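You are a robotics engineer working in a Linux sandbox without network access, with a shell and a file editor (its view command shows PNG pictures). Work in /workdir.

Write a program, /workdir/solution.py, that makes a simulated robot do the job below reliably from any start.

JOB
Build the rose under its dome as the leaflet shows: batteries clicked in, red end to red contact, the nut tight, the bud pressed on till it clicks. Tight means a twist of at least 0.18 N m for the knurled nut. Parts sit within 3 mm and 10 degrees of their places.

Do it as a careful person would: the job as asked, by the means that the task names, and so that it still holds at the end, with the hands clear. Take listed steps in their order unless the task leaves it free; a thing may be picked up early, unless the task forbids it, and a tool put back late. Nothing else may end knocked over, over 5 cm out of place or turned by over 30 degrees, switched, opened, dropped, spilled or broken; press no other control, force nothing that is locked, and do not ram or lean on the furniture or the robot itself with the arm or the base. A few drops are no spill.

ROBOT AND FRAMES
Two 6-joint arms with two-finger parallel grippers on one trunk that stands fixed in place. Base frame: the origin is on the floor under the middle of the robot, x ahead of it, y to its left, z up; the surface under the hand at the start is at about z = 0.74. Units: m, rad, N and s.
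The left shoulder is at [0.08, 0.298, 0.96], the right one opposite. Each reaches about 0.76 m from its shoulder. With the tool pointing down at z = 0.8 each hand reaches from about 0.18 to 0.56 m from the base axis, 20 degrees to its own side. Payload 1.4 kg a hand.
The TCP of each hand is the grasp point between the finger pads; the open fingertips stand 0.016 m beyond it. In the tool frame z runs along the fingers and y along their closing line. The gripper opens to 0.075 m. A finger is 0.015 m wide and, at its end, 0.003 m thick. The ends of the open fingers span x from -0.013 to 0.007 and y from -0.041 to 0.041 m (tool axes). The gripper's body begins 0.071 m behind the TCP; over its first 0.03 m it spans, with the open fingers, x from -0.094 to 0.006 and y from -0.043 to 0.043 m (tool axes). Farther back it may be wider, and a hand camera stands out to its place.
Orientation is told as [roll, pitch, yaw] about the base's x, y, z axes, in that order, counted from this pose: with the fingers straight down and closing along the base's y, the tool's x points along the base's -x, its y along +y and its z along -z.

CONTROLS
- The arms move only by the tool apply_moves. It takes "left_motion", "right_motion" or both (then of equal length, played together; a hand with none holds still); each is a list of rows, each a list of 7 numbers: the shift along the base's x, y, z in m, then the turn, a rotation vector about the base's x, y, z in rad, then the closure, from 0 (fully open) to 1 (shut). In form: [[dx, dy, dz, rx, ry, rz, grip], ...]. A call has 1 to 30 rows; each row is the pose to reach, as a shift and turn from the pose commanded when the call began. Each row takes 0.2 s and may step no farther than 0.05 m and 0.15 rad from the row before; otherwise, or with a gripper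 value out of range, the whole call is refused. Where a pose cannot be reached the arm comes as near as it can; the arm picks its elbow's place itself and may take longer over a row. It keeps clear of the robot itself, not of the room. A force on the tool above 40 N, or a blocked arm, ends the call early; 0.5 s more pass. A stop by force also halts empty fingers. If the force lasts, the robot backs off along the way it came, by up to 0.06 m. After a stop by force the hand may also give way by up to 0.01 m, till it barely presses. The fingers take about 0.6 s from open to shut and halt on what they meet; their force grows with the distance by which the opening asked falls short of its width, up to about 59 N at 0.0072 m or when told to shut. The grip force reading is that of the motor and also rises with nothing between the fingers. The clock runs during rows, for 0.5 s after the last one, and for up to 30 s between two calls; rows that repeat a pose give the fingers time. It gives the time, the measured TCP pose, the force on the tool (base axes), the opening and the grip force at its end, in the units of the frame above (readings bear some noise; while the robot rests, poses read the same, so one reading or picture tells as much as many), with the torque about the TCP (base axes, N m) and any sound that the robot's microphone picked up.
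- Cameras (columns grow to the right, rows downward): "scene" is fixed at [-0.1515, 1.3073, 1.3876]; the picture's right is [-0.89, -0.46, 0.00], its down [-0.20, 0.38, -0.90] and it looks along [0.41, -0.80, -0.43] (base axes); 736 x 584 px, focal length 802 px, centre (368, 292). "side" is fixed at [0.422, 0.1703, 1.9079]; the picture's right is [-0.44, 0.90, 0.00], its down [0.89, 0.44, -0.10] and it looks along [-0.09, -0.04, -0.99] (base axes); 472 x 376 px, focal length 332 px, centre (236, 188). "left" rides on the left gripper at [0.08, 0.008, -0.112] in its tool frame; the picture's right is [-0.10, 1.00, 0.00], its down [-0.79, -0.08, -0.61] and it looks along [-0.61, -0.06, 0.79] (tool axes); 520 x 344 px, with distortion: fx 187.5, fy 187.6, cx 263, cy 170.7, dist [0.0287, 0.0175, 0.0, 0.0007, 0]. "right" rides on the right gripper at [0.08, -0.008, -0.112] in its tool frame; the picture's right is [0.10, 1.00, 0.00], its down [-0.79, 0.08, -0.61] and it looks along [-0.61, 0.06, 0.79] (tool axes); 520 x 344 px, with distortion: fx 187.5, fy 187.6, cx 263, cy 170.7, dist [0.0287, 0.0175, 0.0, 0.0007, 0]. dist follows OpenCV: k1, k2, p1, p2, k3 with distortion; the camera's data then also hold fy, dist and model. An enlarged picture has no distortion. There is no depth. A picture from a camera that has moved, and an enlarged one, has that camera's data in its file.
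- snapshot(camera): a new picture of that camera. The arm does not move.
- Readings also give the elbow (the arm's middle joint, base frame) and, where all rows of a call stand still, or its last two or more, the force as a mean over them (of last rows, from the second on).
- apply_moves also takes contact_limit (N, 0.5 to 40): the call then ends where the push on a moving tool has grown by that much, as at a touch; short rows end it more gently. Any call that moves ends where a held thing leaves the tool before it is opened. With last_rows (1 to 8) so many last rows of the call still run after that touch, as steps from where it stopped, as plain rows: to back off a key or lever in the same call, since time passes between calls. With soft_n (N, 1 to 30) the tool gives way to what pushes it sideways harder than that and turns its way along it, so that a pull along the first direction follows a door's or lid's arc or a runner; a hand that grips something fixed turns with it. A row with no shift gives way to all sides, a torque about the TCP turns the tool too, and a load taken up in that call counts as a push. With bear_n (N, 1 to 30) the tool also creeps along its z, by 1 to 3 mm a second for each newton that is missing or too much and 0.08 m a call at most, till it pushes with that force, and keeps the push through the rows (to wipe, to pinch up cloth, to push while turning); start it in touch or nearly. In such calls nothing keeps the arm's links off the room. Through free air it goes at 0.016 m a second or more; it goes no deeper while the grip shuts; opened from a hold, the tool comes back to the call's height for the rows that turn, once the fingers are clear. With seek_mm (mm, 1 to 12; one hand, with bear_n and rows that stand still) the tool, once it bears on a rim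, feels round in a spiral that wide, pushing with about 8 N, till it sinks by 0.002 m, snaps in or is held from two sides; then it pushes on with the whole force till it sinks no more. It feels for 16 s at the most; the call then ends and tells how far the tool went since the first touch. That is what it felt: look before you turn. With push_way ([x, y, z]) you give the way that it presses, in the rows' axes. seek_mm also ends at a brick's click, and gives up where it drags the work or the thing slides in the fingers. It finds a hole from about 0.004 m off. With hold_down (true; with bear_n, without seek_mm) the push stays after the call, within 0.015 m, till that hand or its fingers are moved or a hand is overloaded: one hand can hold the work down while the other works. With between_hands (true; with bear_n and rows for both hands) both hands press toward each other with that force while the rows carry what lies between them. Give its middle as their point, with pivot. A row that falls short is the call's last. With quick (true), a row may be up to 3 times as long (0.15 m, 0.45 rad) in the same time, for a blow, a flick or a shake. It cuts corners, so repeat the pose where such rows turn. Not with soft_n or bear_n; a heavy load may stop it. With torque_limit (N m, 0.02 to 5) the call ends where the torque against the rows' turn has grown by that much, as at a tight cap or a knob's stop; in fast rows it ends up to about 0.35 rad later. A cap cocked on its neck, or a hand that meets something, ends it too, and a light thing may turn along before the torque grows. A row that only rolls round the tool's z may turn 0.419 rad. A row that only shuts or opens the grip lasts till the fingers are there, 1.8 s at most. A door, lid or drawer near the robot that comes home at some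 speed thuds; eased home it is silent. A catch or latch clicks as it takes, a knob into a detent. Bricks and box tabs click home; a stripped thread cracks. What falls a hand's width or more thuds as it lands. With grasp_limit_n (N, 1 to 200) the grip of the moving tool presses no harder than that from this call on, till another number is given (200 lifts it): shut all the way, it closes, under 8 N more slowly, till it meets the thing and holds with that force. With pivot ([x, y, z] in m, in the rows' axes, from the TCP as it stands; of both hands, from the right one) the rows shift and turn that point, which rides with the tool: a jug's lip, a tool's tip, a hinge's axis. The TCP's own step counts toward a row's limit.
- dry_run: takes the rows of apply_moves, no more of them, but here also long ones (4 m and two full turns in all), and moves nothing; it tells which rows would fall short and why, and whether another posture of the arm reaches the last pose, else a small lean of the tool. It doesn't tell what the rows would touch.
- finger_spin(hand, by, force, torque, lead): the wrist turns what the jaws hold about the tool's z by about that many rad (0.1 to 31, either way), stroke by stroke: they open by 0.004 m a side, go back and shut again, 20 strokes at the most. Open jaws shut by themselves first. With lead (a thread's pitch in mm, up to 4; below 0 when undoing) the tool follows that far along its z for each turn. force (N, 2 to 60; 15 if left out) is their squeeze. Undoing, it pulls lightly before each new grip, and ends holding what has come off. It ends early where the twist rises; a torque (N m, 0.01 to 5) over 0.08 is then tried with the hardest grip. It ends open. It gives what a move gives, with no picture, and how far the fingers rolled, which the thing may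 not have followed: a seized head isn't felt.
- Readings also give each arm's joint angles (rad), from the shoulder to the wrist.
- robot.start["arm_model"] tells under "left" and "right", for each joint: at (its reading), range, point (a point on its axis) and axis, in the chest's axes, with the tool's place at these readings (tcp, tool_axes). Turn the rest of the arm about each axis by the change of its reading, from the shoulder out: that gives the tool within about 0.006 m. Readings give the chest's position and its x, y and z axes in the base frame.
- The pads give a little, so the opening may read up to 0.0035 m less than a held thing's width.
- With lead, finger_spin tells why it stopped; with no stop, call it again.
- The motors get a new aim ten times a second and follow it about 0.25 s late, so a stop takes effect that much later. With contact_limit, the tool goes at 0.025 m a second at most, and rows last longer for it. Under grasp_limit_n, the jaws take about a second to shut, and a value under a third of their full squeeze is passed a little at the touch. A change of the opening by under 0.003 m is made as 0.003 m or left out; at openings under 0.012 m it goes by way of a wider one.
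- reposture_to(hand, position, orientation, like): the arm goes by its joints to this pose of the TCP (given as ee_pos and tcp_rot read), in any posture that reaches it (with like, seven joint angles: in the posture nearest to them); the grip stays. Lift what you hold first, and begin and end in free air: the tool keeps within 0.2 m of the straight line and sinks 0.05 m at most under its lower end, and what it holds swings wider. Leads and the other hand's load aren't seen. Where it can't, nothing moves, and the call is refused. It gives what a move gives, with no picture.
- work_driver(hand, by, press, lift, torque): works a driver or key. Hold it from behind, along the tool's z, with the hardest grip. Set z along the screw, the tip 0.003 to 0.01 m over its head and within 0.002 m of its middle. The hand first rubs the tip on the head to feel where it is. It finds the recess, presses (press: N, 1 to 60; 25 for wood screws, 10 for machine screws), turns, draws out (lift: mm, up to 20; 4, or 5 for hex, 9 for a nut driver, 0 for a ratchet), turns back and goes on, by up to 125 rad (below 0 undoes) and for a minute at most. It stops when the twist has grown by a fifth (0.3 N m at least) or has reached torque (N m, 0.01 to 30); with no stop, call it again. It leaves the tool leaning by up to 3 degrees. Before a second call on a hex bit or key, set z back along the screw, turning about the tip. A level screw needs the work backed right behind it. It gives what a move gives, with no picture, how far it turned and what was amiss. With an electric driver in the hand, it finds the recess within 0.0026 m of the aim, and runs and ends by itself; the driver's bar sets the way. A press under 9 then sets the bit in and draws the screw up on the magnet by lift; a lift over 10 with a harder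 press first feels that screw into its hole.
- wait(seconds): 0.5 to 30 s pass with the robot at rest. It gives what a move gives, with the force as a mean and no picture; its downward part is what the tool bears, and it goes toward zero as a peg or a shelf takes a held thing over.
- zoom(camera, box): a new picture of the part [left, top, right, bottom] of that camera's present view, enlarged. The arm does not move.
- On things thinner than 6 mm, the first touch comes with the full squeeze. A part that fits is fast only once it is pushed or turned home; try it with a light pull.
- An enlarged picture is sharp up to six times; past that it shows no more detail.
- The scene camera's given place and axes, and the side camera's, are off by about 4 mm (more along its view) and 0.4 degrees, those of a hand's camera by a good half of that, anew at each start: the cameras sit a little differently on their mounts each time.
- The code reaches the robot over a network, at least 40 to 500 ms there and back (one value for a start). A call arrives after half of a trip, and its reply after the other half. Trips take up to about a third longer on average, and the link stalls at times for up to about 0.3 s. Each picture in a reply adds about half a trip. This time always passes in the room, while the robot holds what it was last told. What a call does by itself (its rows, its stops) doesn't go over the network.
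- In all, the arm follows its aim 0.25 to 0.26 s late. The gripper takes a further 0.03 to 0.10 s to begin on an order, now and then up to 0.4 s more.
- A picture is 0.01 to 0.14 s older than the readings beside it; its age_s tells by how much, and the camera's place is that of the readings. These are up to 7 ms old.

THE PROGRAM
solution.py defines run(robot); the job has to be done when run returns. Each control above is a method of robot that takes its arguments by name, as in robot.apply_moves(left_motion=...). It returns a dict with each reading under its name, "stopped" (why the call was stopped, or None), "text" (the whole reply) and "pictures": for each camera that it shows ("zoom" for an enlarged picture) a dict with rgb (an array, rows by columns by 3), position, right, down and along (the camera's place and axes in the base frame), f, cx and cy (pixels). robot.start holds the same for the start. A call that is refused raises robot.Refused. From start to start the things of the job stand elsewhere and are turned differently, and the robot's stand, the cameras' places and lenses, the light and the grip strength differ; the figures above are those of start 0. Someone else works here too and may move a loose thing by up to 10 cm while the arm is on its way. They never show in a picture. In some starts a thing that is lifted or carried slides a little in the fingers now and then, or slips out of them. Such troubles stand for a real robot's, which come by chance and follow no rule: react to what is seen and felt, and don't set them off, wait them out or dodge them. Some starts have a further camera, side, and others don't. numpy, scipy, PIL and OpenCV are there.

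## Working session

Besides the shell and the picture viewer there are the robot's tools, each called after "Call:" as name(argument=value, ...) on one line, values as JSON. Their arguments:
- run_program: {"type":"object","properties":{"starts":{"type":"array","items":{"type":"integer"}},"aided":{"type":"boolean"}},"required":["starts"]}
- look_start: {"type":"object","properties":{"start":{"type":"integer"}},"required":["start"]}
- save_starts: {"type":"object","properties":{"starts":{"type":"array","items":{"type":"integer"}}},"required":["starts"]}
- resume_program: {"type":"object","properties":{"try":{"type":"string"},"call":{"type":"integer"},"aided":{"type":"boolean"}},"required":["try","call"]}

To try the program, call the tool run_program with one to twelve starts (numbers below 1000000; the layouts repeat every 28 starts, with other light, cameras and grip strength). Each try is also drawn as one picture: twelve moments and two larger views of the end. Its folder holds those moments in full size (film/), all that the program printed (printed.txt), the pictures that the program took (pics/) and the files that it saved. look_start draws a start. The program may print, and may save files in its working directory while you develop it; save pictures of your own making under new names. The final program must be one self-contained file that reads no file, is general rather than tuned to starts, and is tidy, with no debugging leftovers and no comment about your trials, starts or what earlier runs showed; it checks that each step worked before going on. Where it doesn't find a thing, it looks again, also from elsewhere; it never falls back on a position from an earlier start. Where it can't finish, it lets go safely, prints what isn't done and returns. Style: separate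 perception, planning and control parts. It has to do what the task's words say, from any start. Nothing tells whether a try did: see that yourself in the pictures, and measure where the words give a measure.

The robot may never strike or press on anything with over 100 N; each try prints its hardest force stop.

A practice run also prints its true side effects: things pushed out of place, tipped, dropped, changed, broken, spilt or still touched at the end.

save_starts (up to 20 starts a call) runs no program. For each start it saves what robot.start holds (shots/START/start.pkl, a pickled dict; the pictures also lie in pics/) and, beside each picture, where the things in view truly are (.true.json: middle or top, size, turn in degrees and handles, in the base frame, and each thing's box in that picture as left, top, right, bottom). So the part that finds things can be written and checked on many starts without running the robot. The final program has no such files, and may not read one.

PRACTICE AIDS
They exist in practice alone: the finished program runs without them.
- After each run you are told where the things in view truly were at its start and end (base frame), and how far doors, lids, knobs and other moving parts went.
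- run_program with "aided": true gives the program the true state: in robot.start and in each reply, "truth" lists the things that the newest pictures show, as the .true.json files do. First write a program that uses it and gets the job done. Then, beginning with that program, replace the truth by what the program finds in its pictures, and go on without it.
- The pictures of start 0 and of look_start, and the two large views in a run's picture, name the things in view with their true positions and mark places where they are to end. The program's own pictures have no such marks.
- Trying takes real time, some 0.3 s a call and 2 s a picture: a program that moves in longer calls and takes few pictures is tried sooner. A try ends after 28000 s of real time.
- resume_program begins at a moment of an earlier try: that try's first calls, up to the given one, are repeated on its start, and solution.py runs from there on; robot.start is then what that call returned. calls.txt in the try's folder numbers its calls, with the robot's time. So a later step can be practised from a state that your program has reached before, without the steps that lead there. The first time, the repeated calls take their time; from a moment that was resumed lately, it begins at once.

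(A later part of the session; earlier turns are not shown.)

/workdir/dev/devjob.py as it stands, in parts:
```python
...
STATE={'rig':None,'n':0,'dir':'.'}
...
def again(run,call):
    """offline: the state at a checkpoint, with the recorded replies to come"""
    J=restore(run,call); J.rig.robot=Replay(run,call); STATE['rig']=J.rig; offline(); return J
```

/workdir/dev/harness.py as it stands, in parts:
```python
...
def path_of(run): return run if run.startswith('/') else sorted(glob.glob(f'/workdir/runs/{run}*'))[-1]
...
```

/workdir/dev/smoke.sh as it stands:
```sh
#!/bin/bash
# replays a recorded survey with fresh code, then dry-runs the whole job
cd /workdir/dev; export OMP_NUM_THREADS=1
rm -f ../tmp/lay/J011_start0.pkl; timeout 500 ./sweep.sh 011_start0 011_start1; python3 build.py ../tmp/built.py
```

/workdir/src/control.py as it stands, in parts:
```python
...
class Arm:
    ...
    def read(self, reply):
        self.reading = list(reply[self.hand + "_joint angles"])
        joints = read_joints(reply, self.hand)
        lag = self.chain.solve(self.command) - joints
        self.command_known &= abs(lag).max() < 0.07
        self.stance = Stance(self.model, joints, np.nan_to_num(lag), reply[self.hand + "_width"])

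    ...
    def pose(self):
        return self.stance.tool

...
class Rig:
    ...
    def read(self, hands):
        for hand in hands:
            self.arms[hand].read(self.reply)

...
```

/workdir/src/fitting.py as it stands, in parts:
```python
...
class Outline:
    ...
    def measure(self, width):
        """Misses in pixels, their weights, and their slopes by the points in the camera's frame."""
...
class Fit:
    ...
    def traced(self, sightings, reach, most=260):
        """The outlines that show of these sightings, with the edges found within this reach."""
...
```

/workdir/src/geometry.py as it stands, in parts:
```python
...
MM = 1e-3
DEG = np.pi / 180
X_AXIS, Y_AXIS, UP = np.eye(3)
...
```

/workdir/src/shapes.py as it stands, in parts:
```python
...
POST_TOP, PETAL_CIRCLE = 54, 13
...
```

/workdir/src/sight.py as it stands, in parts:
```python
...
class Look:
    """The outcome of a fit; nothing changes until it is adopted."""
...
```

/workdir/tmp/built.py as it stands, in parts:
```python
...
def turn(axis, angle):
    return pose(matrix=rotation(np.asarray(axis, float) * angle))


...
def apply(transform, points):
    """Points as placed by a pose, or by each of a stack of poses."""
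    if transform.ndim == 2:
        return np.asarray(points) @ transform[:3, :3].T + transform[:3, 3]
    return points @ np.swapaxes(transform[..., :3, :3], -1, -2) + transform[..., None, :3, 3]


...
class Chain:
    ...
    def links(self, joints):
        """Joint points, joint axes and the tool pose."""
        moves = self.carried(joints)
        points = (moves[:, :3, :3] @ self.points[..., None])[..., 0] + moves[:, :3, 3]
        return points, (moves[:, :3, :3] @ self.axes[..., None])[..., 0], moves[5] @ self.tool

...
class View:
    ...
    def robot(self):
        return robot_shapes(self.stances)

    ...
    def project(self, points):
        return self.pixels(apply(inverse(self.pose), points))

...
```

```bash
cd /workdir/dev; cat > t.py <<'E'
from devjob import *
import screwing,time
for run,call,end in (('034_start61',185,270),('034_start41',198,306),('034_start64',202,262)):
    J=again(run,call); J.rig.robot.log=J.rig.robot.log[:end]; t=time.time()
    try: J.run()
    except End as e: print(e,time.time()-t)
    print(os.popen("grep -E 'spin|stroke|TROUB' /workdir/tmp/off/notes.txt | tr '\n' ' '").read())
E
OMP_NUM_THREADS=1 timeout 550 python3 t.py; ./smoke.sh
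```

```text
call 209: recorded zoom right, asked reposture_to None 2.9985547065734863
[207] stroke right 230.0 6.0 
call 223: recorded zoom right, asked reposture_to None 2.1152570247650146
[221] stroke right 225.0 6.0 
call 223: recorded zoom right, asked reposture_to None 1.940605878829956
[221] stroke right 225.0 6.0 
011_start0 59s robot 539s
011_start1 30s robot 588s
twice: {}
unused: []
undefined: set()
lines 3918 longest 134
```

Call:
run_program(starts=[87,89,38,39,40,42])

```text
start 87: the program ran to its end; ended at 1306 s after 925 calls; force stops 0; side effects: none; picture: runs/035_start87/film.png
truly, at the start (base frame, m): dome base middle [0.598, -0.074, 0.767], turned 26.0 degrees; battery cover middle [0.438, -0.398, 0.747], turned 121.0 degrees; rose stem middle [0.538, 0.085, 0.799], turned -90.0 degrees; rose leaf middle [0.374, 0.003, 0.745], turned -7.0 degrees; rose leaf middle [0.344, 0.051, 0.745], turned -27.0 degrees; rose leaf middle [0.439, 0.207, 0.757], turned -83.0 degrees; rose calyx middle [0.449, 0.088, 0.761], turned -126.0 degrees; outer petal middle [0.625, 0.436, 0.744], turned -61.0 degrees; outer petal middle [0.491, 0.421, 0.744], turned -147.0 degrees; outer petal middle [0.661, 0.225, 0.744], turned -70.0 degrees; outer petal middle [0.717, 0.041, 0.744], turned 139.0 degrees; large petal ring middle [0.719, 0.283, 0.76], turned 57.0 degrees; small petal ring middle [0.386, 0.377, 0.757], turned -147.0 degrees; clear dome middle [0.602, -0.335, 0.831], turned 95.0 degrees; battery middle [0.327, -0.069, 0.747], turned 91.0 degrees; battery middle [0.323, -0.344, 0.747], turned -75.0 degrees
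truly, at the end (base frame, m): dome base middle [0.598, -0.075, 0.767], turned 26.0 degrees; battery cover middle [0.599, -0.074, 0.777], turned 120.0 degrees; rose stem middle [0.598, -0.075, 0.826], turned -64.0 degrees; rose leaf middle [0.579, -0.084, 0.819], turned -154.0 degrees; rose leaf middle [0.618, -0.066, 0.833], turned 26.0 degrees; rose leaf middle [0.608, -0.094, 0.805], turned -64.0 degrees; rose calyx middle [0.599, -0.075, 0.845], turned -154.0 degrees; outer petal middle [0.61, -0.1, 0.869], turned -64.0 degrees; outer petal middle [0.624, -0.063, 0.869], turned 26.0 degrees; outer petal middle [0.587, -0.049, 0.869], turned 116.0 degrees; outer petal middle [0.573, -0.087, 0.869], turned -154.0 degrees; large petal ring middle [0.599, -0.075, 0.875], turned 42.0 degrees; small petal ring middle [0.599, -0.075, 0.882], turned 105.0 degrees; clear dome middle [0.598, -0.074, 0.861], turned 98.0 degrees; battery middle [0.611, -0.101, 0.761], turned 26.0 degrees; battery middle [0.585, -0.049, 0.761], turned 27.0 degrees
front petal: the fingers missed the petal
back petal: the fingers missed the petal
back petal: the fingers missed the petal
back petal: stopped in row 1 (left hand): the held thing left the tool; the commanded pose is now the measured one
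back petal: the petal is not where it was
The rose stands under its dome.

start 89: the program ran to its end; ended at 1329 s after 816 calls; force stops 0; side effects: none; picture: runs/035_start89/film.png
truly, at the start (base frame, m): dome base middle [0.361, -0.223, 0.767], turned -74.0 degrees; battery cover middle [0.367, -0.521, 0.747], turned -89.0 degrees; rose stem middle [0.515, -0.063, 0.799], turned -94.0 degrees; rose leaf middle [0.369, 0.006, 0.757], turned 103.0 degrees; rose leaf middle [0.614, 0.23, 0.745], turned 95.0 degrees; rose leaf middle [0.339, -0.082, 0.75], turned 115.0 degrees; rose calyx middle [0.551, 0.238, 0.75], turned -117.0 degrees; outer petal middle [0.33, 0.35, 0.744], turned -82.0 degrees; outer petal middle [0.684, 0.059, 0.744], turned 76.0 degrees; outer petal middle [0.562, -0.279, 0.744], turned -144.0 degrees; outer petal middle [0.402, 0.285, 0.744], turned -82.0 degrees; large petal ring middle [0.514, 0.016, 0.776], turned -4.0 degrees; small petal ring middle [0.499, -0.151, 0.757], turned -6.0 degrees; clear dome middle [0.529, -0.481, 0.831], turned 33.0 degrees; battery middle [0.597, -0.243, 0.747], turned 92.0 degrees; battery middle [0.598, -0.319, 0.747], turned 162.0 degrees
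truly, at the end (base frame, m): dome base middle [0.361, -0.223, 0.767], turned -74.0 degrees; battery cover middle [0.361, -0.223, 0.777], turned -28.0 degrees; rose stem middle [0.361, -0.223, 0.826], turned -73.0 degrees; rose leaf middle [0.354, -0.202, 0.819], turned 108.0 degrees; rose leaf middle [0.368, -0.243, 0.833], turned -72.0 degrees; rose leaf middle [0.341, -0.229, 0.805], turned -163.0 degrees; rose calyx middle [0.361, -0.222, 0.845], turned -163.0 degrees; outer petal middle [0.387, -0.213, 0.869], turned 17.0 degrees; outer petal middle [0.334, -0.231, 0.869], turned -163.0 degrees; outer petal middle [0.368, -0.249, 0.869], turned -73.0 degrees; outer petal middle [0.354, -0.195, 0.869], turned 107.0 degrees; large petal ring middle [0.361, -0.222, 0.875], turned 20.0 degrees; small petal ring middle [0.361, -0.222, 0.882], turned 148.0 degrees; clear dome middle [0.36, -0.224, 0.861], turned 54.0 degrees; battery middle [0.333, -0.231, 0.761], turned -74.0 degrees; battery middle [0.389, -0.215, 0.761], turned -74.0 degrees
cover: the cover is not where it was
calyx: the left arm cannot reach there
The rose stands under its dome.

start 38: the program ran to its end; ended at 1117 s after 838 calls; force stops 0; side effects: none; picture: runs/035_start38/film.png
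truly, at the start (base frame, m): dome base middle [0.448, -0.207, 0.767], turned -94.0 degrees; battery cover middle [0.423, -0.562, 0.747], turned 168.0 degrees; rose stem middle [0.509, -0.072, 0.799], turned -90.0 degrees; rose leaf middle [0.387, 0.243, 0.745], turned -80.0 degrees; rose leaf middle [0.439, 0.187, 0.745], turned -73.0 degrees; rose leaf middle [0.326, 0.07, 0.752], turned -179.0 degrees; rose calyx middle [0.431, -0.075, 0.761], turned 163.0 degrees; outer petal middle [0.586, -0.209, 0.744], turned 22.0 degrees; outer petal middle [0.716, 0.114, 0.744], turned 174.0 degrees; outer petal middle [0.505, 0.197, 0.744], turned 41.0 degrees; outer petal middle [0.59, -0.09, 0.76], turned -172.0 degrees; large petal ring middle [0.632, 0.223, 0.76], turned -6.0 degrees; small petal ring middle [0.323, -0.233, 0.757], turned 179.0 degrees; clear dome middle [0.618, -0.524, 0.831], turned 17.0 degrees; battery middle [0.488, -0.342, 0.747], turned 147.0 degrees; battery middle [0.274, -0.225, 0.747], turned -90.0 degrees
truly, at the end (base frame, m): dome base middle [0.447, -0.207, 0.767], turned -94.0 degrees; battery cover middle [0.447, -0.208, 0.777], turned -92.0 degrees; rose stem middle [0.447, -0.207, 0.826], turned -94.0 degrees; rose leaf middle [0.426, -0.205, 0.805], turned 175.0 degrees; rose leaf middle [0.449, -0.186, 0.819], turned 85.0 degrees; rose leaf middle [0.446, -0.229, 0.833], turned -95.0 degrees; rose calyx middle [0.448, -0.207, 0.845], turned -4.0 degrees; outer petal middle [0.475, -0.21, 0.869], turned -4.0 degrees; outer petal middle [0.42, -0.205, 0.869], turned 176.0 degrees; outer petal middle [0.445, -0.235, 0.869], turned -94.0 degrees; outer petal middle [0.449, -0.179, 0.869], turned 86.0 degrees; large petal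 ring middle [0.447, -0.207, 0.875], turned -43.0 degrees; small petal ring middle [0.447, -0.207, 0.882], turned 141.0 degrees; clear dome middle [0.447, -0.207, 0.861], turned 18.0 degrees; battery middle [0.476, -0.209, 0.761], turned -93.0 degrees; battery middle [0.418, -0.205, 0.761], turned -94.0 degrees
back petal: the fingers missed the petal
right petal: something is in the way of the left hand
front petal: the fingers missed the petal
front petal: the fingers missed the petal
The rose stands under its dome.

start 39: the program ran to its end; ended at 1280 s after 820 calls; force stops 0; side effects: none; picture: runs/035_start39/film.png
truly, at the start (base frame, m): dome base middle [0.465, -0.126, 0.767], turned 4.0 degrees; battery cover middle [0.342, -0.435, 0.747], turned 102.0 degrees; rose stem middle [0.488, 0.035, 0.799], turned -90.0 degrees; rose leaf middle [0.322, 0.075, 0.757], turned -97.0 degrees; rose leaf middle [0.268, 0.176, 0.75], turned -9.0 degrees; rose leaf middle [0.325, -0.048, 0.745], turned -9.0 degrees; rose calyx middle [0.412, 0.075, 0.752], turned -130.0 degrees; outer petal middle [0.593, 0.388, 0.744], turned -43.0 degrees; outer petal middle [0.785, 0.286, 0.744], turned -130.0 degrees; outer petal middle [0.603, 0.022, 0.744], turned -43.0 degrees; outer petal middle [0.625, -0.298, 0.744], turned 105.0 degrees; large petal ring middle [0.423, 0.338, 0.76], turned 112.0 degrees; small petal ring middle [0.624, 0.173, 0.757], turned 85.0 degrees; clear dome middle [0.499, -0.383, 0.831], turned 6.0 degrees; battery middle [0.44, 0.005, 0.747], turned 94.0 degrees; battery middle [0.629, -0.158, 0.747], turned -157.0 degrees
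truly, at the end (base frame, m): dome base middle [0.466, -0.126, 0.767], turned 4.0 degrees; battery cover middle [0.465, -0.126, 0.777], turned -61.0 degrees; rose stem middle [0.465, -0.125, 0.826], turned -176.0 degrees; rose leaf middle [0.487, -0.124, 0.833], turned 4.0 degrees; rose leaf middle [0.444, -0.127, 0.819], turned -175.0 degrees; rose leaf middle [0.467, -0.147, 0.805], turned -86.0 degrees; rose calyx middle [0.465, -0.125, 0.845], turned -176.0 degrees; outer petal middle [0.494, -0.123, 0.869], turned 4.0 degrees; outer petal middle [0.464, -0.097, 0.869], turned 94.0 degrees; outer petal middle [0.468, -0.153, 0.869], turned -86.0 degrees; outer petal middle [0.43, 0.029, 0.748], turned -108.0 degrees; large petal ring middle [0.423, 0.338, 0.76], turned 112.0 degrees; small petal ring middle [0.624, 0.173, 0.757], turned 85.0 degrees; clear dome middle [0.499, -0.383, 0.831], turned 6.0 degrees; battery middle [0.464, -0.097, 0.761], turned 4.0 degrees; battery middle [0.468, -0.155, 0.761], turned 3.0 degrees
front battery: the battery is not where it was
right petal: something is in the way of the left hand
back petal: stopped in row 13 (right hand): the held thing left the tool; the commanded pose is now the measured one
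back petal: the petal is not where it was
back petal: the petal is not where it was
back petal: the petal is not where it was
back petal: the petal is not where it was
back petal: the petal is not where it was
left petal: the petal is not where it was
left petal: the petal is not where it was
left petal: the petal is not where it was
left petal: the petal is not where it was
left petal: the petal is not where it was
left petal: the petal is not where it was
left petal: the petal is not where it was
Not done: left petal, large ring, small ring, bud, dome

start 40: the program ran to its end; ended at 1160 s after 751 calls; force stops 0; side effects: none; picture: runs/035_start40/film.png
truly, at the start (base frame, m): dome base middle [0.518, -0.293, 0.767], turned 9.0 degrees; battery cover middle [0.389, -0.632, 0.747], turned 109.0 degrees; rose stem middle [0.488, -0.165, 0.799], turned -90.0 degrees; rose leaf middle [0.351, 0.061, 0.762], turned 155.0 degrees; rose leaf middle [0.35, -0.032, 0.757], turned -137.0 degrees; rose leaf middle [0.307, -0.117, 0.75], turned -5.0 degrees; rose calyx middle [0.36, -0.21, 0.75], turned -149.0 degrees; outer petal middle [0.444, 0.011, 0.751], turned 12.0 degrees; outer petal middle [0.606, 0.042, 0.744], turned 28.0 degrees; outer petal middle [0.635, 0.141, 0.744], turned 149.0 degrees; outer petal middle [0.67, 0.01, 0.744], turned -114.0 degrees; large petal ring middle [0.342, 0.128, 0.76], turned 178.0 degrees; small petal ring middle [0.301, -0.264, 0.757], turned -123.0 degrees; clear dome middle [0.494, -0.469, 0.831], turned 9.0 degrees; battery middle [0.367, -0.329, 0.747], turned -70.0 degrees; battery middle [0.345, -0.409, 0.747], turned 10.0 degrees
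truly, at the end (base frame, m): dome base middle [0.518, -0.293, 0.767], turned 8.0 degrees; battery cover middle [0.517, -0.293, 0.777], turned -2.0 degrees; rose stem middle [0.518, -0.294, 0.826], turned -171.0 degrees; rose leaf middle [0.497, -0.297, 0.819], turned -171.0 degrees; rose leaf middle [0.521, -0.315, 0.805], turned -82.0 degrees; rose leaf middle [0.54, -0.29, 0.833], turned 9.0 degrees; rose calyx middle [0.518, -0.294, 0.845], turned -81.0 degrees; outer petal middle [0.523, -0.321, 0.869], turned -81.0 degrees; outer petal middle [0.491, -0.298, 0.869], turned -171.0 degrees; outer petal middle [0.546, -0.29, 0.869], turned 9.0 degrees; outer petal middle [0.514, -0.266, 0.869], turned 99.0 degrees; large petal ring middle [0.518, -0.293, 0.875], turned 44.0 degrees; small petal ring middle [0.518, -0.293, 0.882], turned -166.0 degrees; clear dome middle [0.519, -0.293, 0.861], turned 93.0 degrees; battery middle [0.513, -0.265, 0.761], turned 9.0 degrees; battery middle [0.522, -0.322, 0.761], turned 9.0 degrees
back petal: the fingers missed the petal
The rose stands under its dome.

start 42: the program ran to its end; ended at 1106 s after 788 calls; force stops 0; side effects: none; picture: runs/035_start42/film.png
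truly, at the start (base frame, m): dome base middle [0.465, -0.181, 0.767], turned -79.0 degrees; battery cover middle [0.304, -0.483, 0.747], turned -31.0 degrees; rose stem middle [0.486, -0.042, 0.799], turned -91.0 degrees; rose leaf middle [0.352, 0.182, 0.757], turned 158.0 degrees; rose leaf middle [0.314, 0.284, 0.745], turned -100.0 degrees; rose leaf middle [0.296, 0.009, 0.752], turned 96.0 degrees; rose calyx middle [0.292, -0.074, 0.752], turned -64.0 degrees; outer petal middle [0.529, 0.276, 0.744], turned 24.0 degrees; outer petal middle [0.444, 0.114, 0.751], turned 0.0 degrees; outer petal middle [0.586, -0.176, 0.744], turned -39.0 degrees; outer petal middle [0.738, 0.278, 0.744], turned -145.0 degrees; large petal ring middle [0.627, 0.126, 0.76], turned -1.0 degrees; small petal ring middle [0.474, 0.247, 0.754], turned 31.0 degrees; clear dome middle [0.497, -0.411, 0.831], turned 7.0 degrees; battery middle [0.605, -0.299, 0.747], turned 165.0 degrees; battery middle [0.325, -0.233, 0.747], turned -42.0 degrees
truly, at the end (base frame, m): dome base middle [0.466, -0.181, 0.767], turned -80.0 degrees; battery cover middle [0.466, -0.18, 0.777], turned 80.0 degrees; rose stem middle [0.466, -0.18, 0.826], turned -80.0 degrees; rose leaf middle [0.462, -0.159, 0.819], turned 100.0 degrees; rose leaf middle [0.444, -0.184, 0.805], turned -170.0 degrees; rose leaf middle [0.47, -0.201, 0.833], turned -80.0 degrees; rose calyx middle [0.466, -0.18, 0.845], turned 101.0 degrees; outer petal middle [0.494, -0.174, 0.869], turned 11.0 degrees; outer petal middle [0.461, -0.153, 0.869], turned 101.0 degrees; outer petal middle [0.472, -0.207, 0.869], turned -79.0 degrees; outer petal middle [0.439, -0.185, 0.869], turned -169.0 degrees; large petal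 ring middle [0.466, -0.18, 0.875], turned -64.0 degrees; small petal ring middle [0.466, -0.179, 0.882], turned -113.0 degrees; clear dome middle [0.464, -0.18, 0.861], turned -25.0 degrees; battery middle [0.437, -0.186, 0.761], turned -79.0 degrees; battery middle [0.494, -0.176, 0.761], turned -80.0 degrees
cover: stopped in row 6 (right hand): the held thing left the tool; the commanded pose is now the measured one
cover: the cover is not where it was
front petal: the fingers missed the petal
small ring: the left arm cannot reach there
The rose stands under its dome.
```

```bash
cd /workdir; for r in 035_start87 035_start89; do echo == $r; awk '/===== cover/{f=1} f{print} /===== nut/{exit}' runs/$r/notes.txt | grep -E "stroke|spin|nut nut|idle|twist 0.[1-9]" | cut -c1-110 | tr '\n' ';' | cut -c1-2200; echo; done; awk '/===== front petal|===== right petal/{f=1} f{print}' runs/035_start39/notes.txt | cut -c1-150 | head -150
```

```text
== 035_start87
[208] stroke right 95.0 31.0;[211] nut nut 0.80 d[0.2 0.4 0.2 0deg] base 0.68 d[0.1 -1.0 -0.1 0deg] [ 0.2 0.4 49.4] ri/sc;[211] spin 0;[215] idle 0.11 -0.01 0.01;[222] nut nut 0.81 d[0.1 0.2 -0.3 0deg] base 0.67 d[0.0 -0.3 -0.1 0deg] [ 0.4 0.5 49.1] ri/sc;[222] spin 0;[229] nut nut 0.83 d[0.0 0.1 -0.4 0deg] base 0.66 d[0.3 -0.1 -0.1 0deg] [ 0.4 0.6 48.7] ri/sc;[229] spin -20;[236] nut nut 0.83 d[-0.2 0.1 -0.4 0deg] base 0.67 d[0.3 -0.3 -0.0 0deg] [ 0.3 0.7 48.3] ri/sc;[236] spin 0;[243] nut nut 0.83 d[-0.1 0.0 -0.4 0deg] base 0.67 d[-0.2 0.1 -0.0 1deg] [ 0.2 0.8 47.9] ri/sc;[243] spin 0;[250] nut nut 0.83 d[0.0 -0.0 -0.4 0deg] base 0.66 d[-0.2 0.4 -0.0 0deg] [ 0.2 0.8 47.5] ri/sc;[250] spin 0;[253] swung 95 twist 0.11;[257] nut nut 0.84 d[-0.0 0.0 -0.4 0deg] base 0.65 d[0.1 -0.2 -0.0 0deg] [ 0.2 0.8 47.1] ri/sc;[257] spin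 17;[262] swung 95 twist 0.11;[266] nut nut 0.82 d[0.1 -0.2 -0.4 0deg] base 0.66 d[0.2 -0.2 -0.0 1deg] [ 0.3 0.6 46.7] ri/sc;[266] spin 6;[269] swung 95 twist 0.13;[273] nut nut 0.83 d[-0.0 -0.0 -0.4 0deg] base 0.66 d[-0.1 0.1 -0.0 0deg] [ 0.3 0.6 46.3] ri/sc;[273] spin 5;[280] nut nut 0.83 d[0.1 0.0 -0.4 0deg] base 0.64 d[0.2 0.0 -0.0 0deg] [ 0.4 0.7 45.9] ri/sc;[280] spin 1;[288] nut nut 0.81 d[0.0 -0.0 -0.2 0deg] base 0.64 d[0.4 -0.4 -0.0 0deg] [ 0.4 0.6 45.6] ri/sc;[288] spin 6;[304] turned 95 twist 0.10 [-4.4 1.7 -2.3] 29.5;[310] nut nut 0.82 d[0.0 0.1 -0.4 0deg] base 0.65 d[0.1 0.3 0.0 0deg] [ 0.4 0.7 45.2] ri/sc;[310] spin 0;[323] turned 80 twist 0.13 [-2.5 1.4 -1.6] 29.3;[324] turned 85 twist 0.21 [-3. 1.2 -2.2] 29.3;[325] turned 90 twist 0.25 [-2.7 0.8 -2.4] 29.3;[326] turned 95 twist 0.40 [-3.7 1.5 -2.9] 29.3;[331] nut nut 0.82 d[-0.1 -0.1 -0.4 0deg] base 0.67 d[-0.2 0.1 -0.0 0deg] [ 0.4 0.5 44.9] ri/sc;[331] spin 5;[337] turned 5 twist 0.31 [ 0.4 -1.1 -1.1] 29.3;[338] turned 10 twist 0.45 [ 0.6 -0.9 -1.8] 29.5;[344] nut nut 0.83 d[-0.0 -0.1 -0.0 0deg] base 0.65 d[0.2 -0.2 -0.0 0deg] [ 0.4 0.4 44.8] ri/sc;[344] spin 4;

== 035_start89
[250] stroke right 230.0 6.0;[253] nut nut 0.83 d[-0.2 0.2 0.1 0deg] base 0.69 d[1.9 2.6 0.1 0deg] [-0.3 0.2 49.4] ri/le;[253] spin 0;[257] idle 0.05 0.02 0.02;[269] nut nut 0.82 d[-0.1 0.0 -0.7 0deg] base 0.66 d[1.2 -1.0 -0.1 1deg] [-0.4 0.2 48.7] ri/le;[269] spin -0;[278] nut nut 0.82 d[-0.0 -0.1 -1.2 1deg] base 0.68 d[0.2 0.5 0.1 1deg] [-0.5 0.1 47.5] ri/le;[278] spin -0;[287] nut nut 0.83 d[0.0 0.0 -0.9 0deg] base 0.67 d[0.1 0.2 0.1 0deg] [-0.4 0.1 46.6] ri/le;[287] spin -1;[296] nut nut 0.84 d[0.0 -0.1 -0.8 0deg] base 0.64 d[0.5 -0.7 -0.0 0deg] [-0.4 -0. 45.9] ri/le;[296] spin -0;[316] turned 185 twist 0.26 [-2.5 -1.9 -2.7] 29.8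;[317] turned 190 twist 0.23 [-2.6 -2.3 -3.2] 29.7;[318] turned 195 twist 0.24 [-2.1 -2.3 -3.4] 29.5;[319] turned 200 twist 0.17 [-2.6 -2.1 -3.2] 29.5;[320] turned 205 twist 0.26 [-3.4 -1.7 -3.5] 29.4;[321] turned 210 twist 0.30 [-3.3 -1.7 -3.5] 29.4;[327] nut nut 0.80 d[0.1 -0.1 -0.9 0deg] base 0.64 d[-0.1 -0.4 0.0 0deg] [-0.3 -0.1 44.9] ri/le;[327] spin -0;[331] turned 5 twist 0.36 [ 1. 2.8 -0.9] 29.3;[332] turned 10 twist 0.45 [ 1.3 2.1 -1. ] 29.5;[338] nut nut 0.84 d[-0.0 0.1 -0.0 0deg] base 0.70 d[-0.9 1.0 0.1 0deg] [-0.3 0. 44.9] ri/le;[338] spin -4;

[494] ===== right petal t=677
[495] PLAN back petal right 5.5 7.5 w 44.0 None
[498] before pick petal 0.88 d[-0.0 -0.2 -0.2 1deg] ri/sc
[499] at grasp [-1.3 -0.3 -1.3] elbow 0.63
[500] shut 43.4 15.8
[503] hold petal 0.85 d[0.2 0.1 0.0 9deg] ri/sc
[505] TROUBLE stopped in row 13 (right hand): the held thing left the tool; the commanded pose is now the measured one
[506] regain left [0.0 0.0 -0.0 0deg] True
[508] regain right [1.8 -1.5 0.1 0deg] True
[508] TROUBLE the petal is not where it was
[526] refit near board 0.71
[526] PLAN back petal left 1.9 33.9 w 3.1 None
[529] before pick petal 0.06 d[-0.5 -0.5 0.5 4deg] le/sc
[529] TROUBLE the petal is not where it was
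[547] refit near board 0.71
[547] PLAN back petal left 2.0 32.6 w 3.3 None
[550] before pick petal 0.07 d[0.1 -2.7 -1.0 4deg] le/sc
[550] TROUBLE the petal is not where it was
[568] refit near board 0.69
[568] PLAN back petal right 0.1 25.5 w 44.8 makeshift None
[571] before pick petal 0.07 d[1.5 -1.3 -0.5 2deg] ri/sc
[571] TROUBLE the petal is not where it was
[589] refit near board 0.68
[589] PLAN back petal right 0.1 35.0 w 44.4 makeshift None
[592] before pick petal 0.10 d[0.3 -2.4 -1.1 6deg] ri/sc
[592] TROUBLE the petal is not where it was
[610] refit near board 0.7
[610] PLAN back petal left 0.7 37.6 w 45.7 makeshift None
[613] before pick petal 0.89 d[0.2 -1.0 -2.4 2deg] le/sc
[613] PLAN back petal left 0.9 50.4 w 2.0 makeshift None
[616] before pick petal 0.90 d[0.9 0.6 -3.7 1deg] le/si
[618] at grasp [0.8 0.9 1.4] elbow 0.92
[619] shut 1.0 52.8
[622] hold petal 0.89 d[3.1 0.8 0.0 2deg] le/si
[627] before handover petal 0.88 d[0.1 0.2 0.0 1deg] ri/le/si
[628] at grasp [-2.1 -1.6 -0.4] elbow 2.57
[630] at grasp [-0.2 0.4 -1.3] elbow 2.56
[631] shut 3.0 53.1
[635] hold petal 0.83 d[0.9 -0.7 -1.3 1deg] ri/le
[635] seat 0.1 30.9 0.0
[640] aim petal 0.84 d[-0.1 -0.0 0.1 0deg] calyx 0.74 d[-0.0 0.0 -0.0 1deg] all 0.79 ri/sc
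[640] hover [-0.1 0.2 18.2]
[645] lowered [0. 0. 0.] [-0.1 0.4 17.2] [-0.4 0.9 3.6] 12.0
[646] down [0.2 0.7 0.6] 0.0
[651] raw [-0.4 1.2 0.2]
[651] CHECK petal 0.87 d[-0.4 1.2 0.2 4deg] calyx 0.75 d[0.1 0.0 0.2 3deg] [-0.4 1.2 0.2] 4 ri/sc/si
[651] ===== back petal t=971
[652] PLAN front petal left 2.0 44.4 w 5.3 makeshift None
[656] before pick petal 0.89 d[-0.1 -0.3 -0.9 1deg] le/si
[657] at grasp [-0.3 0.9 0.2] elbow 1.43
[658] shut 2.9 38.4
[661] hold petal 0.85 d[1.3 -1.1 1.8 4deg] le/si
[666] before handover petal 0.84 d[-1.3 0.0 2.3 1deg] ri/si/le
[667] at grasp [-1.4 0.2 1.3] elbow 1.13
[668] shut 3.4 52.9
[672] hold petal 0.81 d[-1.3 -0.1 -1.6 1deg] ri/le
[672] seat 0.0 22.4 0.0
[678] aim petal 0.85 d[-0.3 0.2 0.5 1deg] calyx 0.68 d[-0.1 0.0 -0.1 1deg] all 0.74 ri/le/si
[678] hover [ 0.8 -0.2 19.2]
[681] lowered [0. 0. 0.] [-0.3 0.6 14.4] [ 0.3 -0.6 3.6] 12.0
[682] down [ 1.3 -0.2 0.1] 0.0
[687] raw [-0.5 -1.1 0.2]
[687] CHECK petal 0.82 d[-0.5 -1.1 0.2 3deg] calyx 0.72 d[-0.1 -0.1 -0.1 2deg] [-0.5 -1.1 0.2] 3 ri/le/sc
[687] ===== front petal t=1021
[688] PLAN left petal left 2.5 50.6 w 3.2 None
[691] before pick petal 0.12 d[-0.8 -0.2 -0.6 6deg] le/si
[691] TROUBLE the petal is not where it was
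[711] refit near board 0.73
[711] PLAN left petal right 2.5 42.9 w 4.3 None
[714] before pick petal 0.04 d[0.3 0.5 0.6 4deg] ri/sc
[714] TROUBLE the petal is not where it was
[732] refit near board 0.73
[732] PLAN left petal right 2.8 61.8 w 4.1 None
[735] before pick petal 0.08 d[-0.1 -1.1 0.2 3deg] ri/sc
[735] TROUBLE the petal is not where it was
[753] refit near board 0.65
[753] PLAN left petal left 2.9 38.1 w 2.9 None
[756] before pick petal 0.22 d[0.7 2.3 0.1 5deg] le/si
[756] TROUBLE the petal is not where it was
[774] refit near board 0.71
[774] PLAN left petal right 0.2 31.3 w 45.2 makeshift None
[777] before pick petal 0.07 d[0.1 0.2 0.4 4deg] ri/sc
[777] TROUBLE the petal is not where it was
[795] refit near board 0.71
[795] PLAN left petal right 0.2 44.6 w 44.6 makeshift None
[798] before pick petal 0.05 d[-0.5 -0.6 -0.3 5deg] ri/sc
[798] TROUBLE the petal is not where it was
[816] refit near board 0.71
[816] PLAN left petal left 3.3 50.6 w 3.2 None
[819] before pick petal 0.12 d[-1.0 -0.5 -0.2 6deg] le/si
[819] TROUBLE the petal is not where it was
```

```bash
cd /workdir; cat src/scout.py; sed -n 75,222p src/bench.py
```

```text
import numpy as np
from geometry import *
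from kinematics import *
from shapes import *
from spotting import *
from bench import *
from control import *
from sight import *
from skills import *
from survey import *

# ----------------------------------------------------------------------------
# Noticing that things have moved, and finding them again.
# ----------------------------------------------------------------------------
STRAY = 0.14


class Scout:
    def __init__(self, hands):
        self.hands, self.rig, self.bench, self.sight = hands, hands.rig, hands.bench, hands.sight
        self.cameras, self.shown = self.sight.cameras, {}

    def colour_shares(self, view, thing):
        """How surely each point on a thing shows in its own colour; nan where it is hidden."""
        mesh = thing.kind.mesh
        points, faces = mesh.scatter(max(3 * MM, mesh.radius / 20))
        solid = mesh.colours[faces] != GLASS
        points, colours = apply(thing.pose, points[solid]), mesh.colours[faces[solid]]
        clear = view.shows(points) & ~meets(view, points, [other.shape for other in self.bench.things], 3 * MM)[0]
        shares = view.palette(view.sample(view.project(points)[None])[0])[np.arange(len(points)), colours]
        return np.where(clear, shares, np.nan)

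    def moved_things(self):
        """The loose things that have lost their colour in a fixed camera's picture since they last showed in it."""
        view, moved = self.cameras.take("scene"), []
        for thing in self.bench.things:
            if thing.holder is None and thing.kind is not LEAFLET:
                shares = self.colour_shares(view, thing)
                place, before = self.shown.get(thing, (thing.middle, shares))
                if np.linalg.norm(place - thing.middle) > 4 * MM:
                    place, before = thing.middle, shares
                both = np.isfinite(shares + before)
                if before[both].sum() > max(4, 0.2 * np.nansum(before)) and shares[both].sum() < 0.55 * before[both].sum():
                    note("moved", thing.kind.name, "%.1f %.1f" % (before[both].sum(), shares[both].sum()))  # dev
                    moved.append(thing)
                self.shown[thing] = place, np.where(np.isfinite(shares), shares, before)
        return moved

    def empty_hands(self):
        return [hand for hand in HANDS if not self.hands.load(hand)]

    def views_round(self, marks, points, count):
        """Pictures of these points from so many lookouts of each empty hand, and from the fixed cameras."""
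        views = []
        for hand in self.empty_hands():
            self.hands.rise(hand)
            self.hands.park(hand)
        for hand in self.empty_hands():
            for _ in range(count):
                if self.hands.post(hand, marks, [view.pose[:3, 3] for view in views], -0.1):
                    views += filter(None, [self.cameras.enlarge(hand, points)])
            self.hands.park(hand)
        return views + list(filter(None, [self.cameras.enlarge(camera, points) for camera in self.cameras.fixed]))

    def views_of_bench(self, swing):
        """The first round of pictures again, with the arms swung aside by this angle."""
        views = []
        for hand in self.empty_hands():
            for posture in SURVEY_POSTURES + swing * np.eye(6)[0]:
                if self.hands.travel(hand, posture):
                    views += self.cameras.beyond_fingers(hand)
            self.hands.park(hand)
        return views + [view for camera in self.cameras.fixed for view in self.cameras.tiles(camera, BENCH, 2.6)]

    def take_in(self, views, low, high):
        """Brings the bench up to date with what these views show of a stretch of it."""
        bench, bases = self.bench, self.bench.of(BASE)
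        self.cameras.calibration.pin(views)
        before = list(bench.things)
        bench.drop_unseen(views, low, high)
        chart = Chart(views, low, high)
        bench.find_flat_things(chart)
        bench.find_tall_things(chart)
        bench.find_small_parts(chart)
        for thing in bench.of(BASE) + bench.of(CALYX):
            if thing not in before:
                thing.pose = spun_to_marks(thing.kind, thing.pose, best_views(views, thing.middle, thing.kind.mesh.radius, 8))
        for old in bases:
            for new in bench.of(BASE):
                old.pose = new.pose
                bench.things.remove(new)
            bench.things.append(old)
        for thing in bench.things:  # dev
            if thing not in before:  # dev
                note("found", thing.kind.name, "%.2f" % thing.agreement, thing.middle, thing.kind.unrest(thing.pose) / DEG + 1)  # dev

    def views_of_base(self):
        base = self.bench.of(BASE)[0]
        return self.views_round(marks_on(base) + 0.02 * UP, np.vstack([box(base.middle, 0.09), base.middle + 0.14 * UP]), 3)

    def search_base(self, kind):
        if self.bench.lacks(kind) and self.bench.of(BASE) and kind is not DOME:
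            middle, views = self.bench.of(BASE)[0].middle[:2], self.views_of_base()
            self.cameras.calibration.pin(views)
            self.bench.find_on_base(kind, Chart(views, middle - 0.09, middle + 0.09))
            for thing in self.bench.of(kind):  # dev
                note("on base?", thing.kind.name, "%.2f" % thing.agreement, thing.middle)  # dev

    def search(self, kind, spot=None):
        """Looks round a spot, on the base and over the whole bench until no thing of this kind is missing; tells whether none is."""
        if spot is not None:
            spot = np.r_[spot[:2], TABLE_HEIGHT + 0.01]
            marks = spot + np.stack(np.meshgrid(*[np.linspace(-0.07, 0.07, 5)] * 2, [0]), -1).reshape(-1, 3)
            reach = STRAY + (kind.mesh.radius if kind in UPRIGHT else 0)
            points = np.vstack([box(spot, reach)[[0, 1, 3, 4]], spot + 2 * kind.mesh.middle])
            self.take_in(self.views_round(marks, points, 3), spot[:2] - reach, spot[:2] + reach)
        for swing in (0.0, 0.15):
            self.search_base(kind)
            if self.bench.lacks(kind):
                self.take_in(self.views_of_bench(swing), BENCH_LOW, BENCH_HIGH)
        return not self.bench.lacks(kind)

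    def lies_elsewhere(self, thing):
        """Whether one more loose thing of a built-in part's kind turns up, and not in that part's place."""
        self.bench.things.remove(thing)
        try:
            self.search(thing.kind, thing.middle)
        finally:
            self.bench.things = [other for other in self.bench.things
                                 if other.kind is not thing.kind or np.linalg.norm(other.middle - thing.middle) > 4 * MM] + [thing]
        return len(self.bench.of(thing.kind)) > thing.kind.count
    def of(self, kind):
        return [thing for thing in self.things if thing.kind is kind]

    def lacks(self, kind):
        return len(self.of(kind)) < kind.count

    def scenery(self, spot, *without):
        """The shapes that may hide, or show behind, something at this spot."""
        return [thing.shape for thing in self.things if thing not in without
                and np.linalg.norm(thing.middle - spot) < thing.kind.mesh.radius + 0.15]

    def free_cells(self, chart, kinds):
        """The cells over the table that nothing of these kinds covers."""
        free = chart.under(self.corners)
        for thing in self.things:
            if thing.kind in kinds and thing.holder is None:
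                free &= ~chart.under(thing.points, 16 * MM if thing.kind is TRAY else 4 * MM)
        return free

    def find_table(self, chart):
        bare = cv2.morphologyEx(np.uint8(chart.shares([TABLE], [0]) > 0.5), cv2.MORPH_OPEN, np.ones((3, 3), np.uint8))
        _, labels, sizes, _ = cv2.connectedComponentsWithStats(bare)
        cells = chart.grid[labels == 1 + sizes[1:, cv2.CC_STAT_AREA].argmax()]
        self.corners = cv2.convexHull(np.float32(cells[:, :2]))[:, 0]

    def find_leaflet(self, features, views):
        """The leaning plane that holds most of the picture features, and the white stretch of it."""
        features = features[(features[:, 2] > TABLE_HEIGHT + 0.03) & (abs(features[:, 1]) < 0.65)]
        planes = np.array([at(yaw=yaw, pitch=30) for yaw in range(-60, 61)])
        depths = planes[:, :3, 0] @ (features - TABLE_HEIGHT * UP).T
        counts = (abs(depths[:, :, None] - depths[:, None]) < 4 * MM).sum(2)
        if counts.max(initial=0) >= 10:
            index, point = np.unravel_index(counts.argmax(), counts.shape)
            heading = at(yaw=index - 60)
            edge = pose(TABLE_HEIGHT * UP) @ heading @ pose([depths[index, point] / np.cos(30 * DEG), 0, 0])
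            along = np.arange(-1, 1, 5 * MM)
            sheet_points = np.stack(np.meshgrid([0], along, np.arange(0.01, 0.29, 0.01)), -1)[:, 0]
            white = votes(views, apply(edge @ at(pitch=30), sheet_points))[..., WHITE].mean(1)
            middle = along[np.convolve(white, np.ones(86), "same").argmax()]
            self.things.append(Thing(LEAFLET, edge @ pose([0, middle, 0])))

    def find_flat_things(self, chart):
        """Gives the pose of the table that these things stand on, against where it should be."""
        found = []
        for kind, colours, height, yaws in FLAT_THINGS:
            if self.lacks(kind):
                colours = colours + [cover.kind.colour for cover in self.of(COVER) if kind is BASE and cover.holder]
                shares = chart.shares(colours, [height]) * self.free_cells(chart, [thing.kind for thing in self.things])
                transform, score = chart.footprint(kind, shares, yaws)
                if score > 0.3:
                    found.append(Thing(kind, transform))
                    self.things.append(found[-1])
        if not found:
            return np.eye(4)
        boards = self.of(NEAR_BOARD) + self.of(FAR_BOARD)
        for board, transform in zip(boards, sorted((board.pose for board in boards), key=lambda pose: pose[0, 3])):
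            board.pose = transform
        centre = pose([0.45, 0, TABLE_HEIGHT])
        table = Link(centre, spread([1e-5, 1e-5, 5 * MM], [0.01, 0.01, 1e-5]))
        chains = {thing: [table, upright_link(inverse(centre) @ thing.pose)] for thing in found}
        Fit([(view, thing.kind.mesh, links) for thing, links in chains.items()
             for view in best_views(chart.views, thing.middle, thing.kind.mesh.radius / 2, 7)],
            lambda view: view.robot).solve([9 * MM, 5 * MM, 2.5 * MM, 1.5 * MM])
        for thing, links in chains.items():
            thing.pose = centre @ links[1].pose
        return table.pose @ inverse(centre)

    def find_tall_things(self, chart):
        """The dome is told by its knob, and the stem by its top."""
        for kind, heights, foot in ((DOME, [174], 0), (STEM, [60, 90], 3)):
            if self.lacks(kind):
                shares = np.mean([chart.shares([kind.colour], [height]) for height in heights], 0)
                spot, share = chart.peak(cv2.GaussianBlur(shares, (0, 0), 0.7) * self.free_cells(chart, [LEAFLET, BASE, COVER]))
                top = spot + heights[-1] * MM * UP
                views = best_views(chart.views, top, 0.03, 7)
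                links = [upright_link(pose(spot + foot * MM * UP))]
                fit = Fit([(view, kind.mesh, links) for view in views], lambda view: self.scenery(spot) + view.robot)
                if share > 0.2 and fit.solve([5 * MM, 2.5 * MM, 1.5 * MM]).agreement(links[0])[0] > 0.2:
                    self.things.append(Thing(kind, links[0].pose))

    def identify(self, spot, kinds, views):
        """The thing of one of these kinds that suits this spot best, or None."""
        scenery = self.scenery(spot)
        views = best_views(views, spot + 15 * MM * UP, 0.04, 6, scenery)
        guesses = {kind: likely_poses(kind, spot, views, scenery) for kind in kinds if len(views) >= 2}
        tried = []
        for count in (3, 10):
            for kind, poses in guesses.items():
                for guess in itertools.islice(poses, count):
                    transform, agreement = fit_part(kind, guess, views, scenery)
                    agreement -= 40 * max(0, hovering(kind, transform, scenery) - 2.5 * MM)
                    agreement -= 0.04 * min(kind.unrest(transform), 2.5)
                    tried.append(Thing(kind, grounded(kind, transform), agreement))
            tried.sort(key=lambda thing: -thing.agreement)
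            if not tried or tried[0].agreement > SURE:
                break
            guesses = {thing.kind: guesses[thing.kind] for thing in tried[:5]}
        tried and print(spot[:2], [(t.kind.name, round(float(t.agreement), 2)) for t in tried[:5]])  # dev
        return tried[0] if tried and tried[0].agreement > 0.42 else None

    def drop_unseen(self, views, low, high):
        """Fits the loose things on a stretch of the bench again, and strikes off those that the views do not bear out."""
        for thing in [thing for thing in self.things if thing.holder is None and thing.kind is not LEAFLET
                      and ((thing.middle[:2] > low) & (thing.middle[:2] < high)).all()]:
            scenery = self.scenery(thing.middle, thing)
            shown = best_views(views, thing.middle, min(thing.kind.mesh.radius, 0.04), 6, scenery)
            if len(shown) >= 2:
                links = [upright_link(thing.pose) if thing.kind in UPRIGHT else free_link(thing.kind, thing.pose, 3 * MM, 8 * DEG)]
                fit = Fit([(view, thing.kind.mesh, links) for view in shown], lambda view: scenery + view.robot)
                agreement = fit.solve([4 * MM, 2.5 * MM, 1.5 * MM]).agreement(links[0])[0]
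                print("refit", thing.kind.name, round(agreement, 2))  # dev
                if agreement > (0.25 if thing.kind is DOME else 0.42):
                    thing.pose = links[0].pose
                else:
                    self.things.remove(thing)

    def find_small_parts(self, chart):
        for colour, kinds in SMALL_PARTS.items():
            shares = cv2.GaussianBlur(chart.shares([colour], PART_HEIGHTS), (0, 0), 1)
            untried = np.ones(shares.shape, bool)
            while any(map(self.lacks, kinds)):
                rest = shares * self.free_cells(chart, [LEAFLET, BASE, COVER, TRAY, STEM, *kinds])
                spot, share = chart.peak(rest * untried * (cv2.blur(rest, (3, 3)) > 0.75 * rest))
                if share < 0.3:
                    break
                untried &= ~chart.under(spot[None], 16 * MM)
                thing = self.identify(spot, list(filter(self.lacks, kinds)), chart.views)
                self.things += [thing] if thing else []
            for doubtful in [thing for thing in self.things if thing.kind in kinds and thing.agreement < SURE]:
                self.things.remove(doubtful)
                spot = np.r_[doubtful.middle[:2], TABLE_HEIGHT]
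                self.things.append(self.identify(spot, list(filter(self.lacks, kinds)), chart.views) or doubtful)

    def find_on_base(self, kind, chart):
        """Looks for a part that has fallen into the base, onto it or into the flower."""
        built, found = [thing for thing in self.things if thing.holder in self.things], []
        for level in BASE_LEVELS:
            shares = chart.shares([kind.colour], [level + height for height in PART_HEIGHTS[:3]])
            shares = cv2.GaussianBlur(shares, (0, 0), 6 if kind is COVER else 1) * chart.under(self.of(BASE)[0].points)
            for thing in built:
                if thing.kind.colour == kind.colour and abs(thing.middle[2] - TABLE_HEIGHT - level * MM) < 0.03:
                    shares[chart.under(thing.points)] *= 0.6
            for _ in range(3):
                spot, share = chart.peak(shares)
                shares[chart.under(spot[None], 20 * MM)] = 0
                found += filter(None, [share > 0.3 and self.identify(spot + level * MM * UP, [kind], chart.views)])
        found = [thing for thing in found if all(np.linalg.norm(thing.middle - other.middle) > 6 * MM for other in self.of(kind))]
        self.things += sorted(found, key=lambda thing: thing.agreement)[-1:]
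```

```bash
cd /workdir/dev; cat > t.py <<'E'
from devjob import *
import sight,time
ims=[]
def spin(self,base):
    link, placed, sc = self.links[base], self.links[base].pose, []
    for angle in np.arange(0, 90, 7.5) * DEG:
        link.pose, shares = placed @ turn(UP, angle), []
        for outline in self.fit.traced([s for s in self.fit.sightings if s[2][-1] is link], 0.8 * MM, 2000):
            outline.measure(0.25 * MM)
            shares += list(outline.matched[np.linalg.norm(outline.points - POST_TOP * MM * UP, axis=1) < 5 * MM])
        sc.append((np.mean(shares or [0]),len(shares)))
    link.pose=placed; sc=np.array(sc); ph=np.mean(sc[:,0]*np.exp(4j*np.arange(0,90,7.5)*DEG))
    print(STATE['rig'].robot.n,' '.join('%2.0f'%(99*x) for x in sc[:,0]),'n',sc[:,1].min(),sc[:,1].max(),'amp %.3f ang %.0f'%(abs(ph),np.angle(ph)/4/DEG))
    for v in list({s[0]:0 for s in self.fit.sightings})[:2]:
        c=v.project(apply(placed,POST_TOP*MM*UP)[None])[0]; r=int(v.focal*0.012/np.linalg.norm(v.pose[:3,3]-placed[:3,3]))
        im=cv2.getRectSubPix(v.rgb[:,:,::-1].copy(),(2*r,2*r),tuple(map(float,c))); im=cv2.resize(im,(130,130),interpolation=cv2.INTER_CUBIC); cv2.putText(im,str(STATE['rig'].robot.n),(2,12),0,.4,(255,255,255)); ims.append(im)
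    return 0.0
sight.Look.spin=spin
for run in ('035_start87','035_start89','035_start38'):
    call=int(glob.glob(path_of(run)+'/ck_*cover*')[0].split('ck_')[1][:4]); end=int(glob.glob(path_of(run)+'/ck_*nut*')[0].split('ck_')[1][:4])
    J=again(run,call); J.rig.robot.log=J.rig.robot.log[:end+1]; t=time.time()
    try: J.run()
    except End as e: print(e,time.time()-t)
while len(ims)%10: ims.append(ims[0]*0)
cv2.imwrite('../tmp/a.jpg',np.vstack([np.hstack(ims[i:i+10]) for i in range(0,len(ims),10)]))
E
OMP_NUM_THREADS=1 timeout 550 python3 t.py
```

```text
211 47 52 40 51 57 38 37 34 50 47 46 53 n 7.0 10.0 amp 0.024 ang 3
222 44 40 43 29 49 49 55 33 33 43 44 47 n 5.0 7.0 amp 0.005 ang 35
229 35 39 30 30 37 35 29 36 51 45 44 43 n 5.0 10.0 amp 0.036 ang -20
236 54 42 48 43 45 47 46 48 52 47 49 54 n 10.0 15.0 amp 0.016 ang -15
243 55 48 48 51 45 48 47 52 44 53 52 58 n 15.0 19.0 amp 0.017 ang -8
250 62 52 53 55 55 52 57 47 53 55 50 55 n 17.0 22.0 amp 0.010 ang 6
257 59 57 54 49 47 49 52 46 49 49 52 56 n 22.0 26.0 amp 0.023 ang 0
266 59 53 50 48 44 41 41 44 45 41 48 58 n 26.0 32.0 amp 0.038 ang 1
273 63 56 53 49 41 39 45 48 46 46 50 57 n 34.0 37.0 amp 0.042 ang -1
280 53 52 48 41 40 41 38 39 43 42 45 54 n 36.0 39.0 amp 0.037 ang -0
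288 49 48 43 40 41 37 39 37 35 39 43 46 n 35.0 40.0 amp 0.029 ang 3
310 54 47 44 40 39 39 42 39 41 36 41 51 n 35.0 40.0 amp 0.026 ang 2
331 57 50 43 43 39 36 36 37 40 42 47 52 n 35.0 39.0 amp 0.043 ang -1
344 60 56 52 45 41 43 38 43 43 49 56 52 n 37.0 40.0 amp 0.046 ang -2
end of record 15.675252676010132
253 37 36 26 28 20 16 16 22 18 24 29 33 n 24.0 27.0 amp 0.047 ang 0
269 36 30 28 27 29 21 32 22 29 33 36 36 n 25.0 28.0 amp 0.026 ang -8
278 44 38 35 29 37 34 37 29 38 34 38 42 n 28.0 32.0 amp 0.018 ang -6
287 48 42 42 42 31 33 35 35 37 40 39 45 n 31.0 35.0 amp 0.030 ang -1
296 41 40 37 36 29 26 27 40 45 37 40 38 n 33.0 37.0 amp 0.029 ang -11
327 44 42 44 37 38 35 31 39 46 43 43 39 n 33.0 37.0 amp 0.020 ang -8
338 49 45 41 42 36 33 31 38 38 39 50 54 n 33.0 37.0 amp 0.043 ang -4
end of record 8.295876502990723
206 45 43 36 32 22 26 23 32 31 37 42 44 n 29.0 32.0 amp 0.052 ang -5
220 35 34 34 24 29 24 27 22 36 28 29 30 n 30.0 34.0 amp 0.019 ang -2
229 40 35 32 30 29 30 31 34 29 37 38 38 n 31.0 36.0 amp 0.024 ang -8
238 42 41 33 34 26 29 29 30 37 33 38 39 n 37.0 40.0 amp 0.031 ang -4
247 43 38 37 29 31 29 26 35 32 40 37 42 n 37.0 40.0 amp 0.034 ang -6
275 42 41 35 31 27 29 32 35 39 38 39 43 n 37.0 41.0 amp 0.034 ang -10
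291 47 48 42 38 29 32 30 31 40 44 43 49 n 36.0 39.0 amp 0.049 ang -4
end of record 8.305867433547974
```

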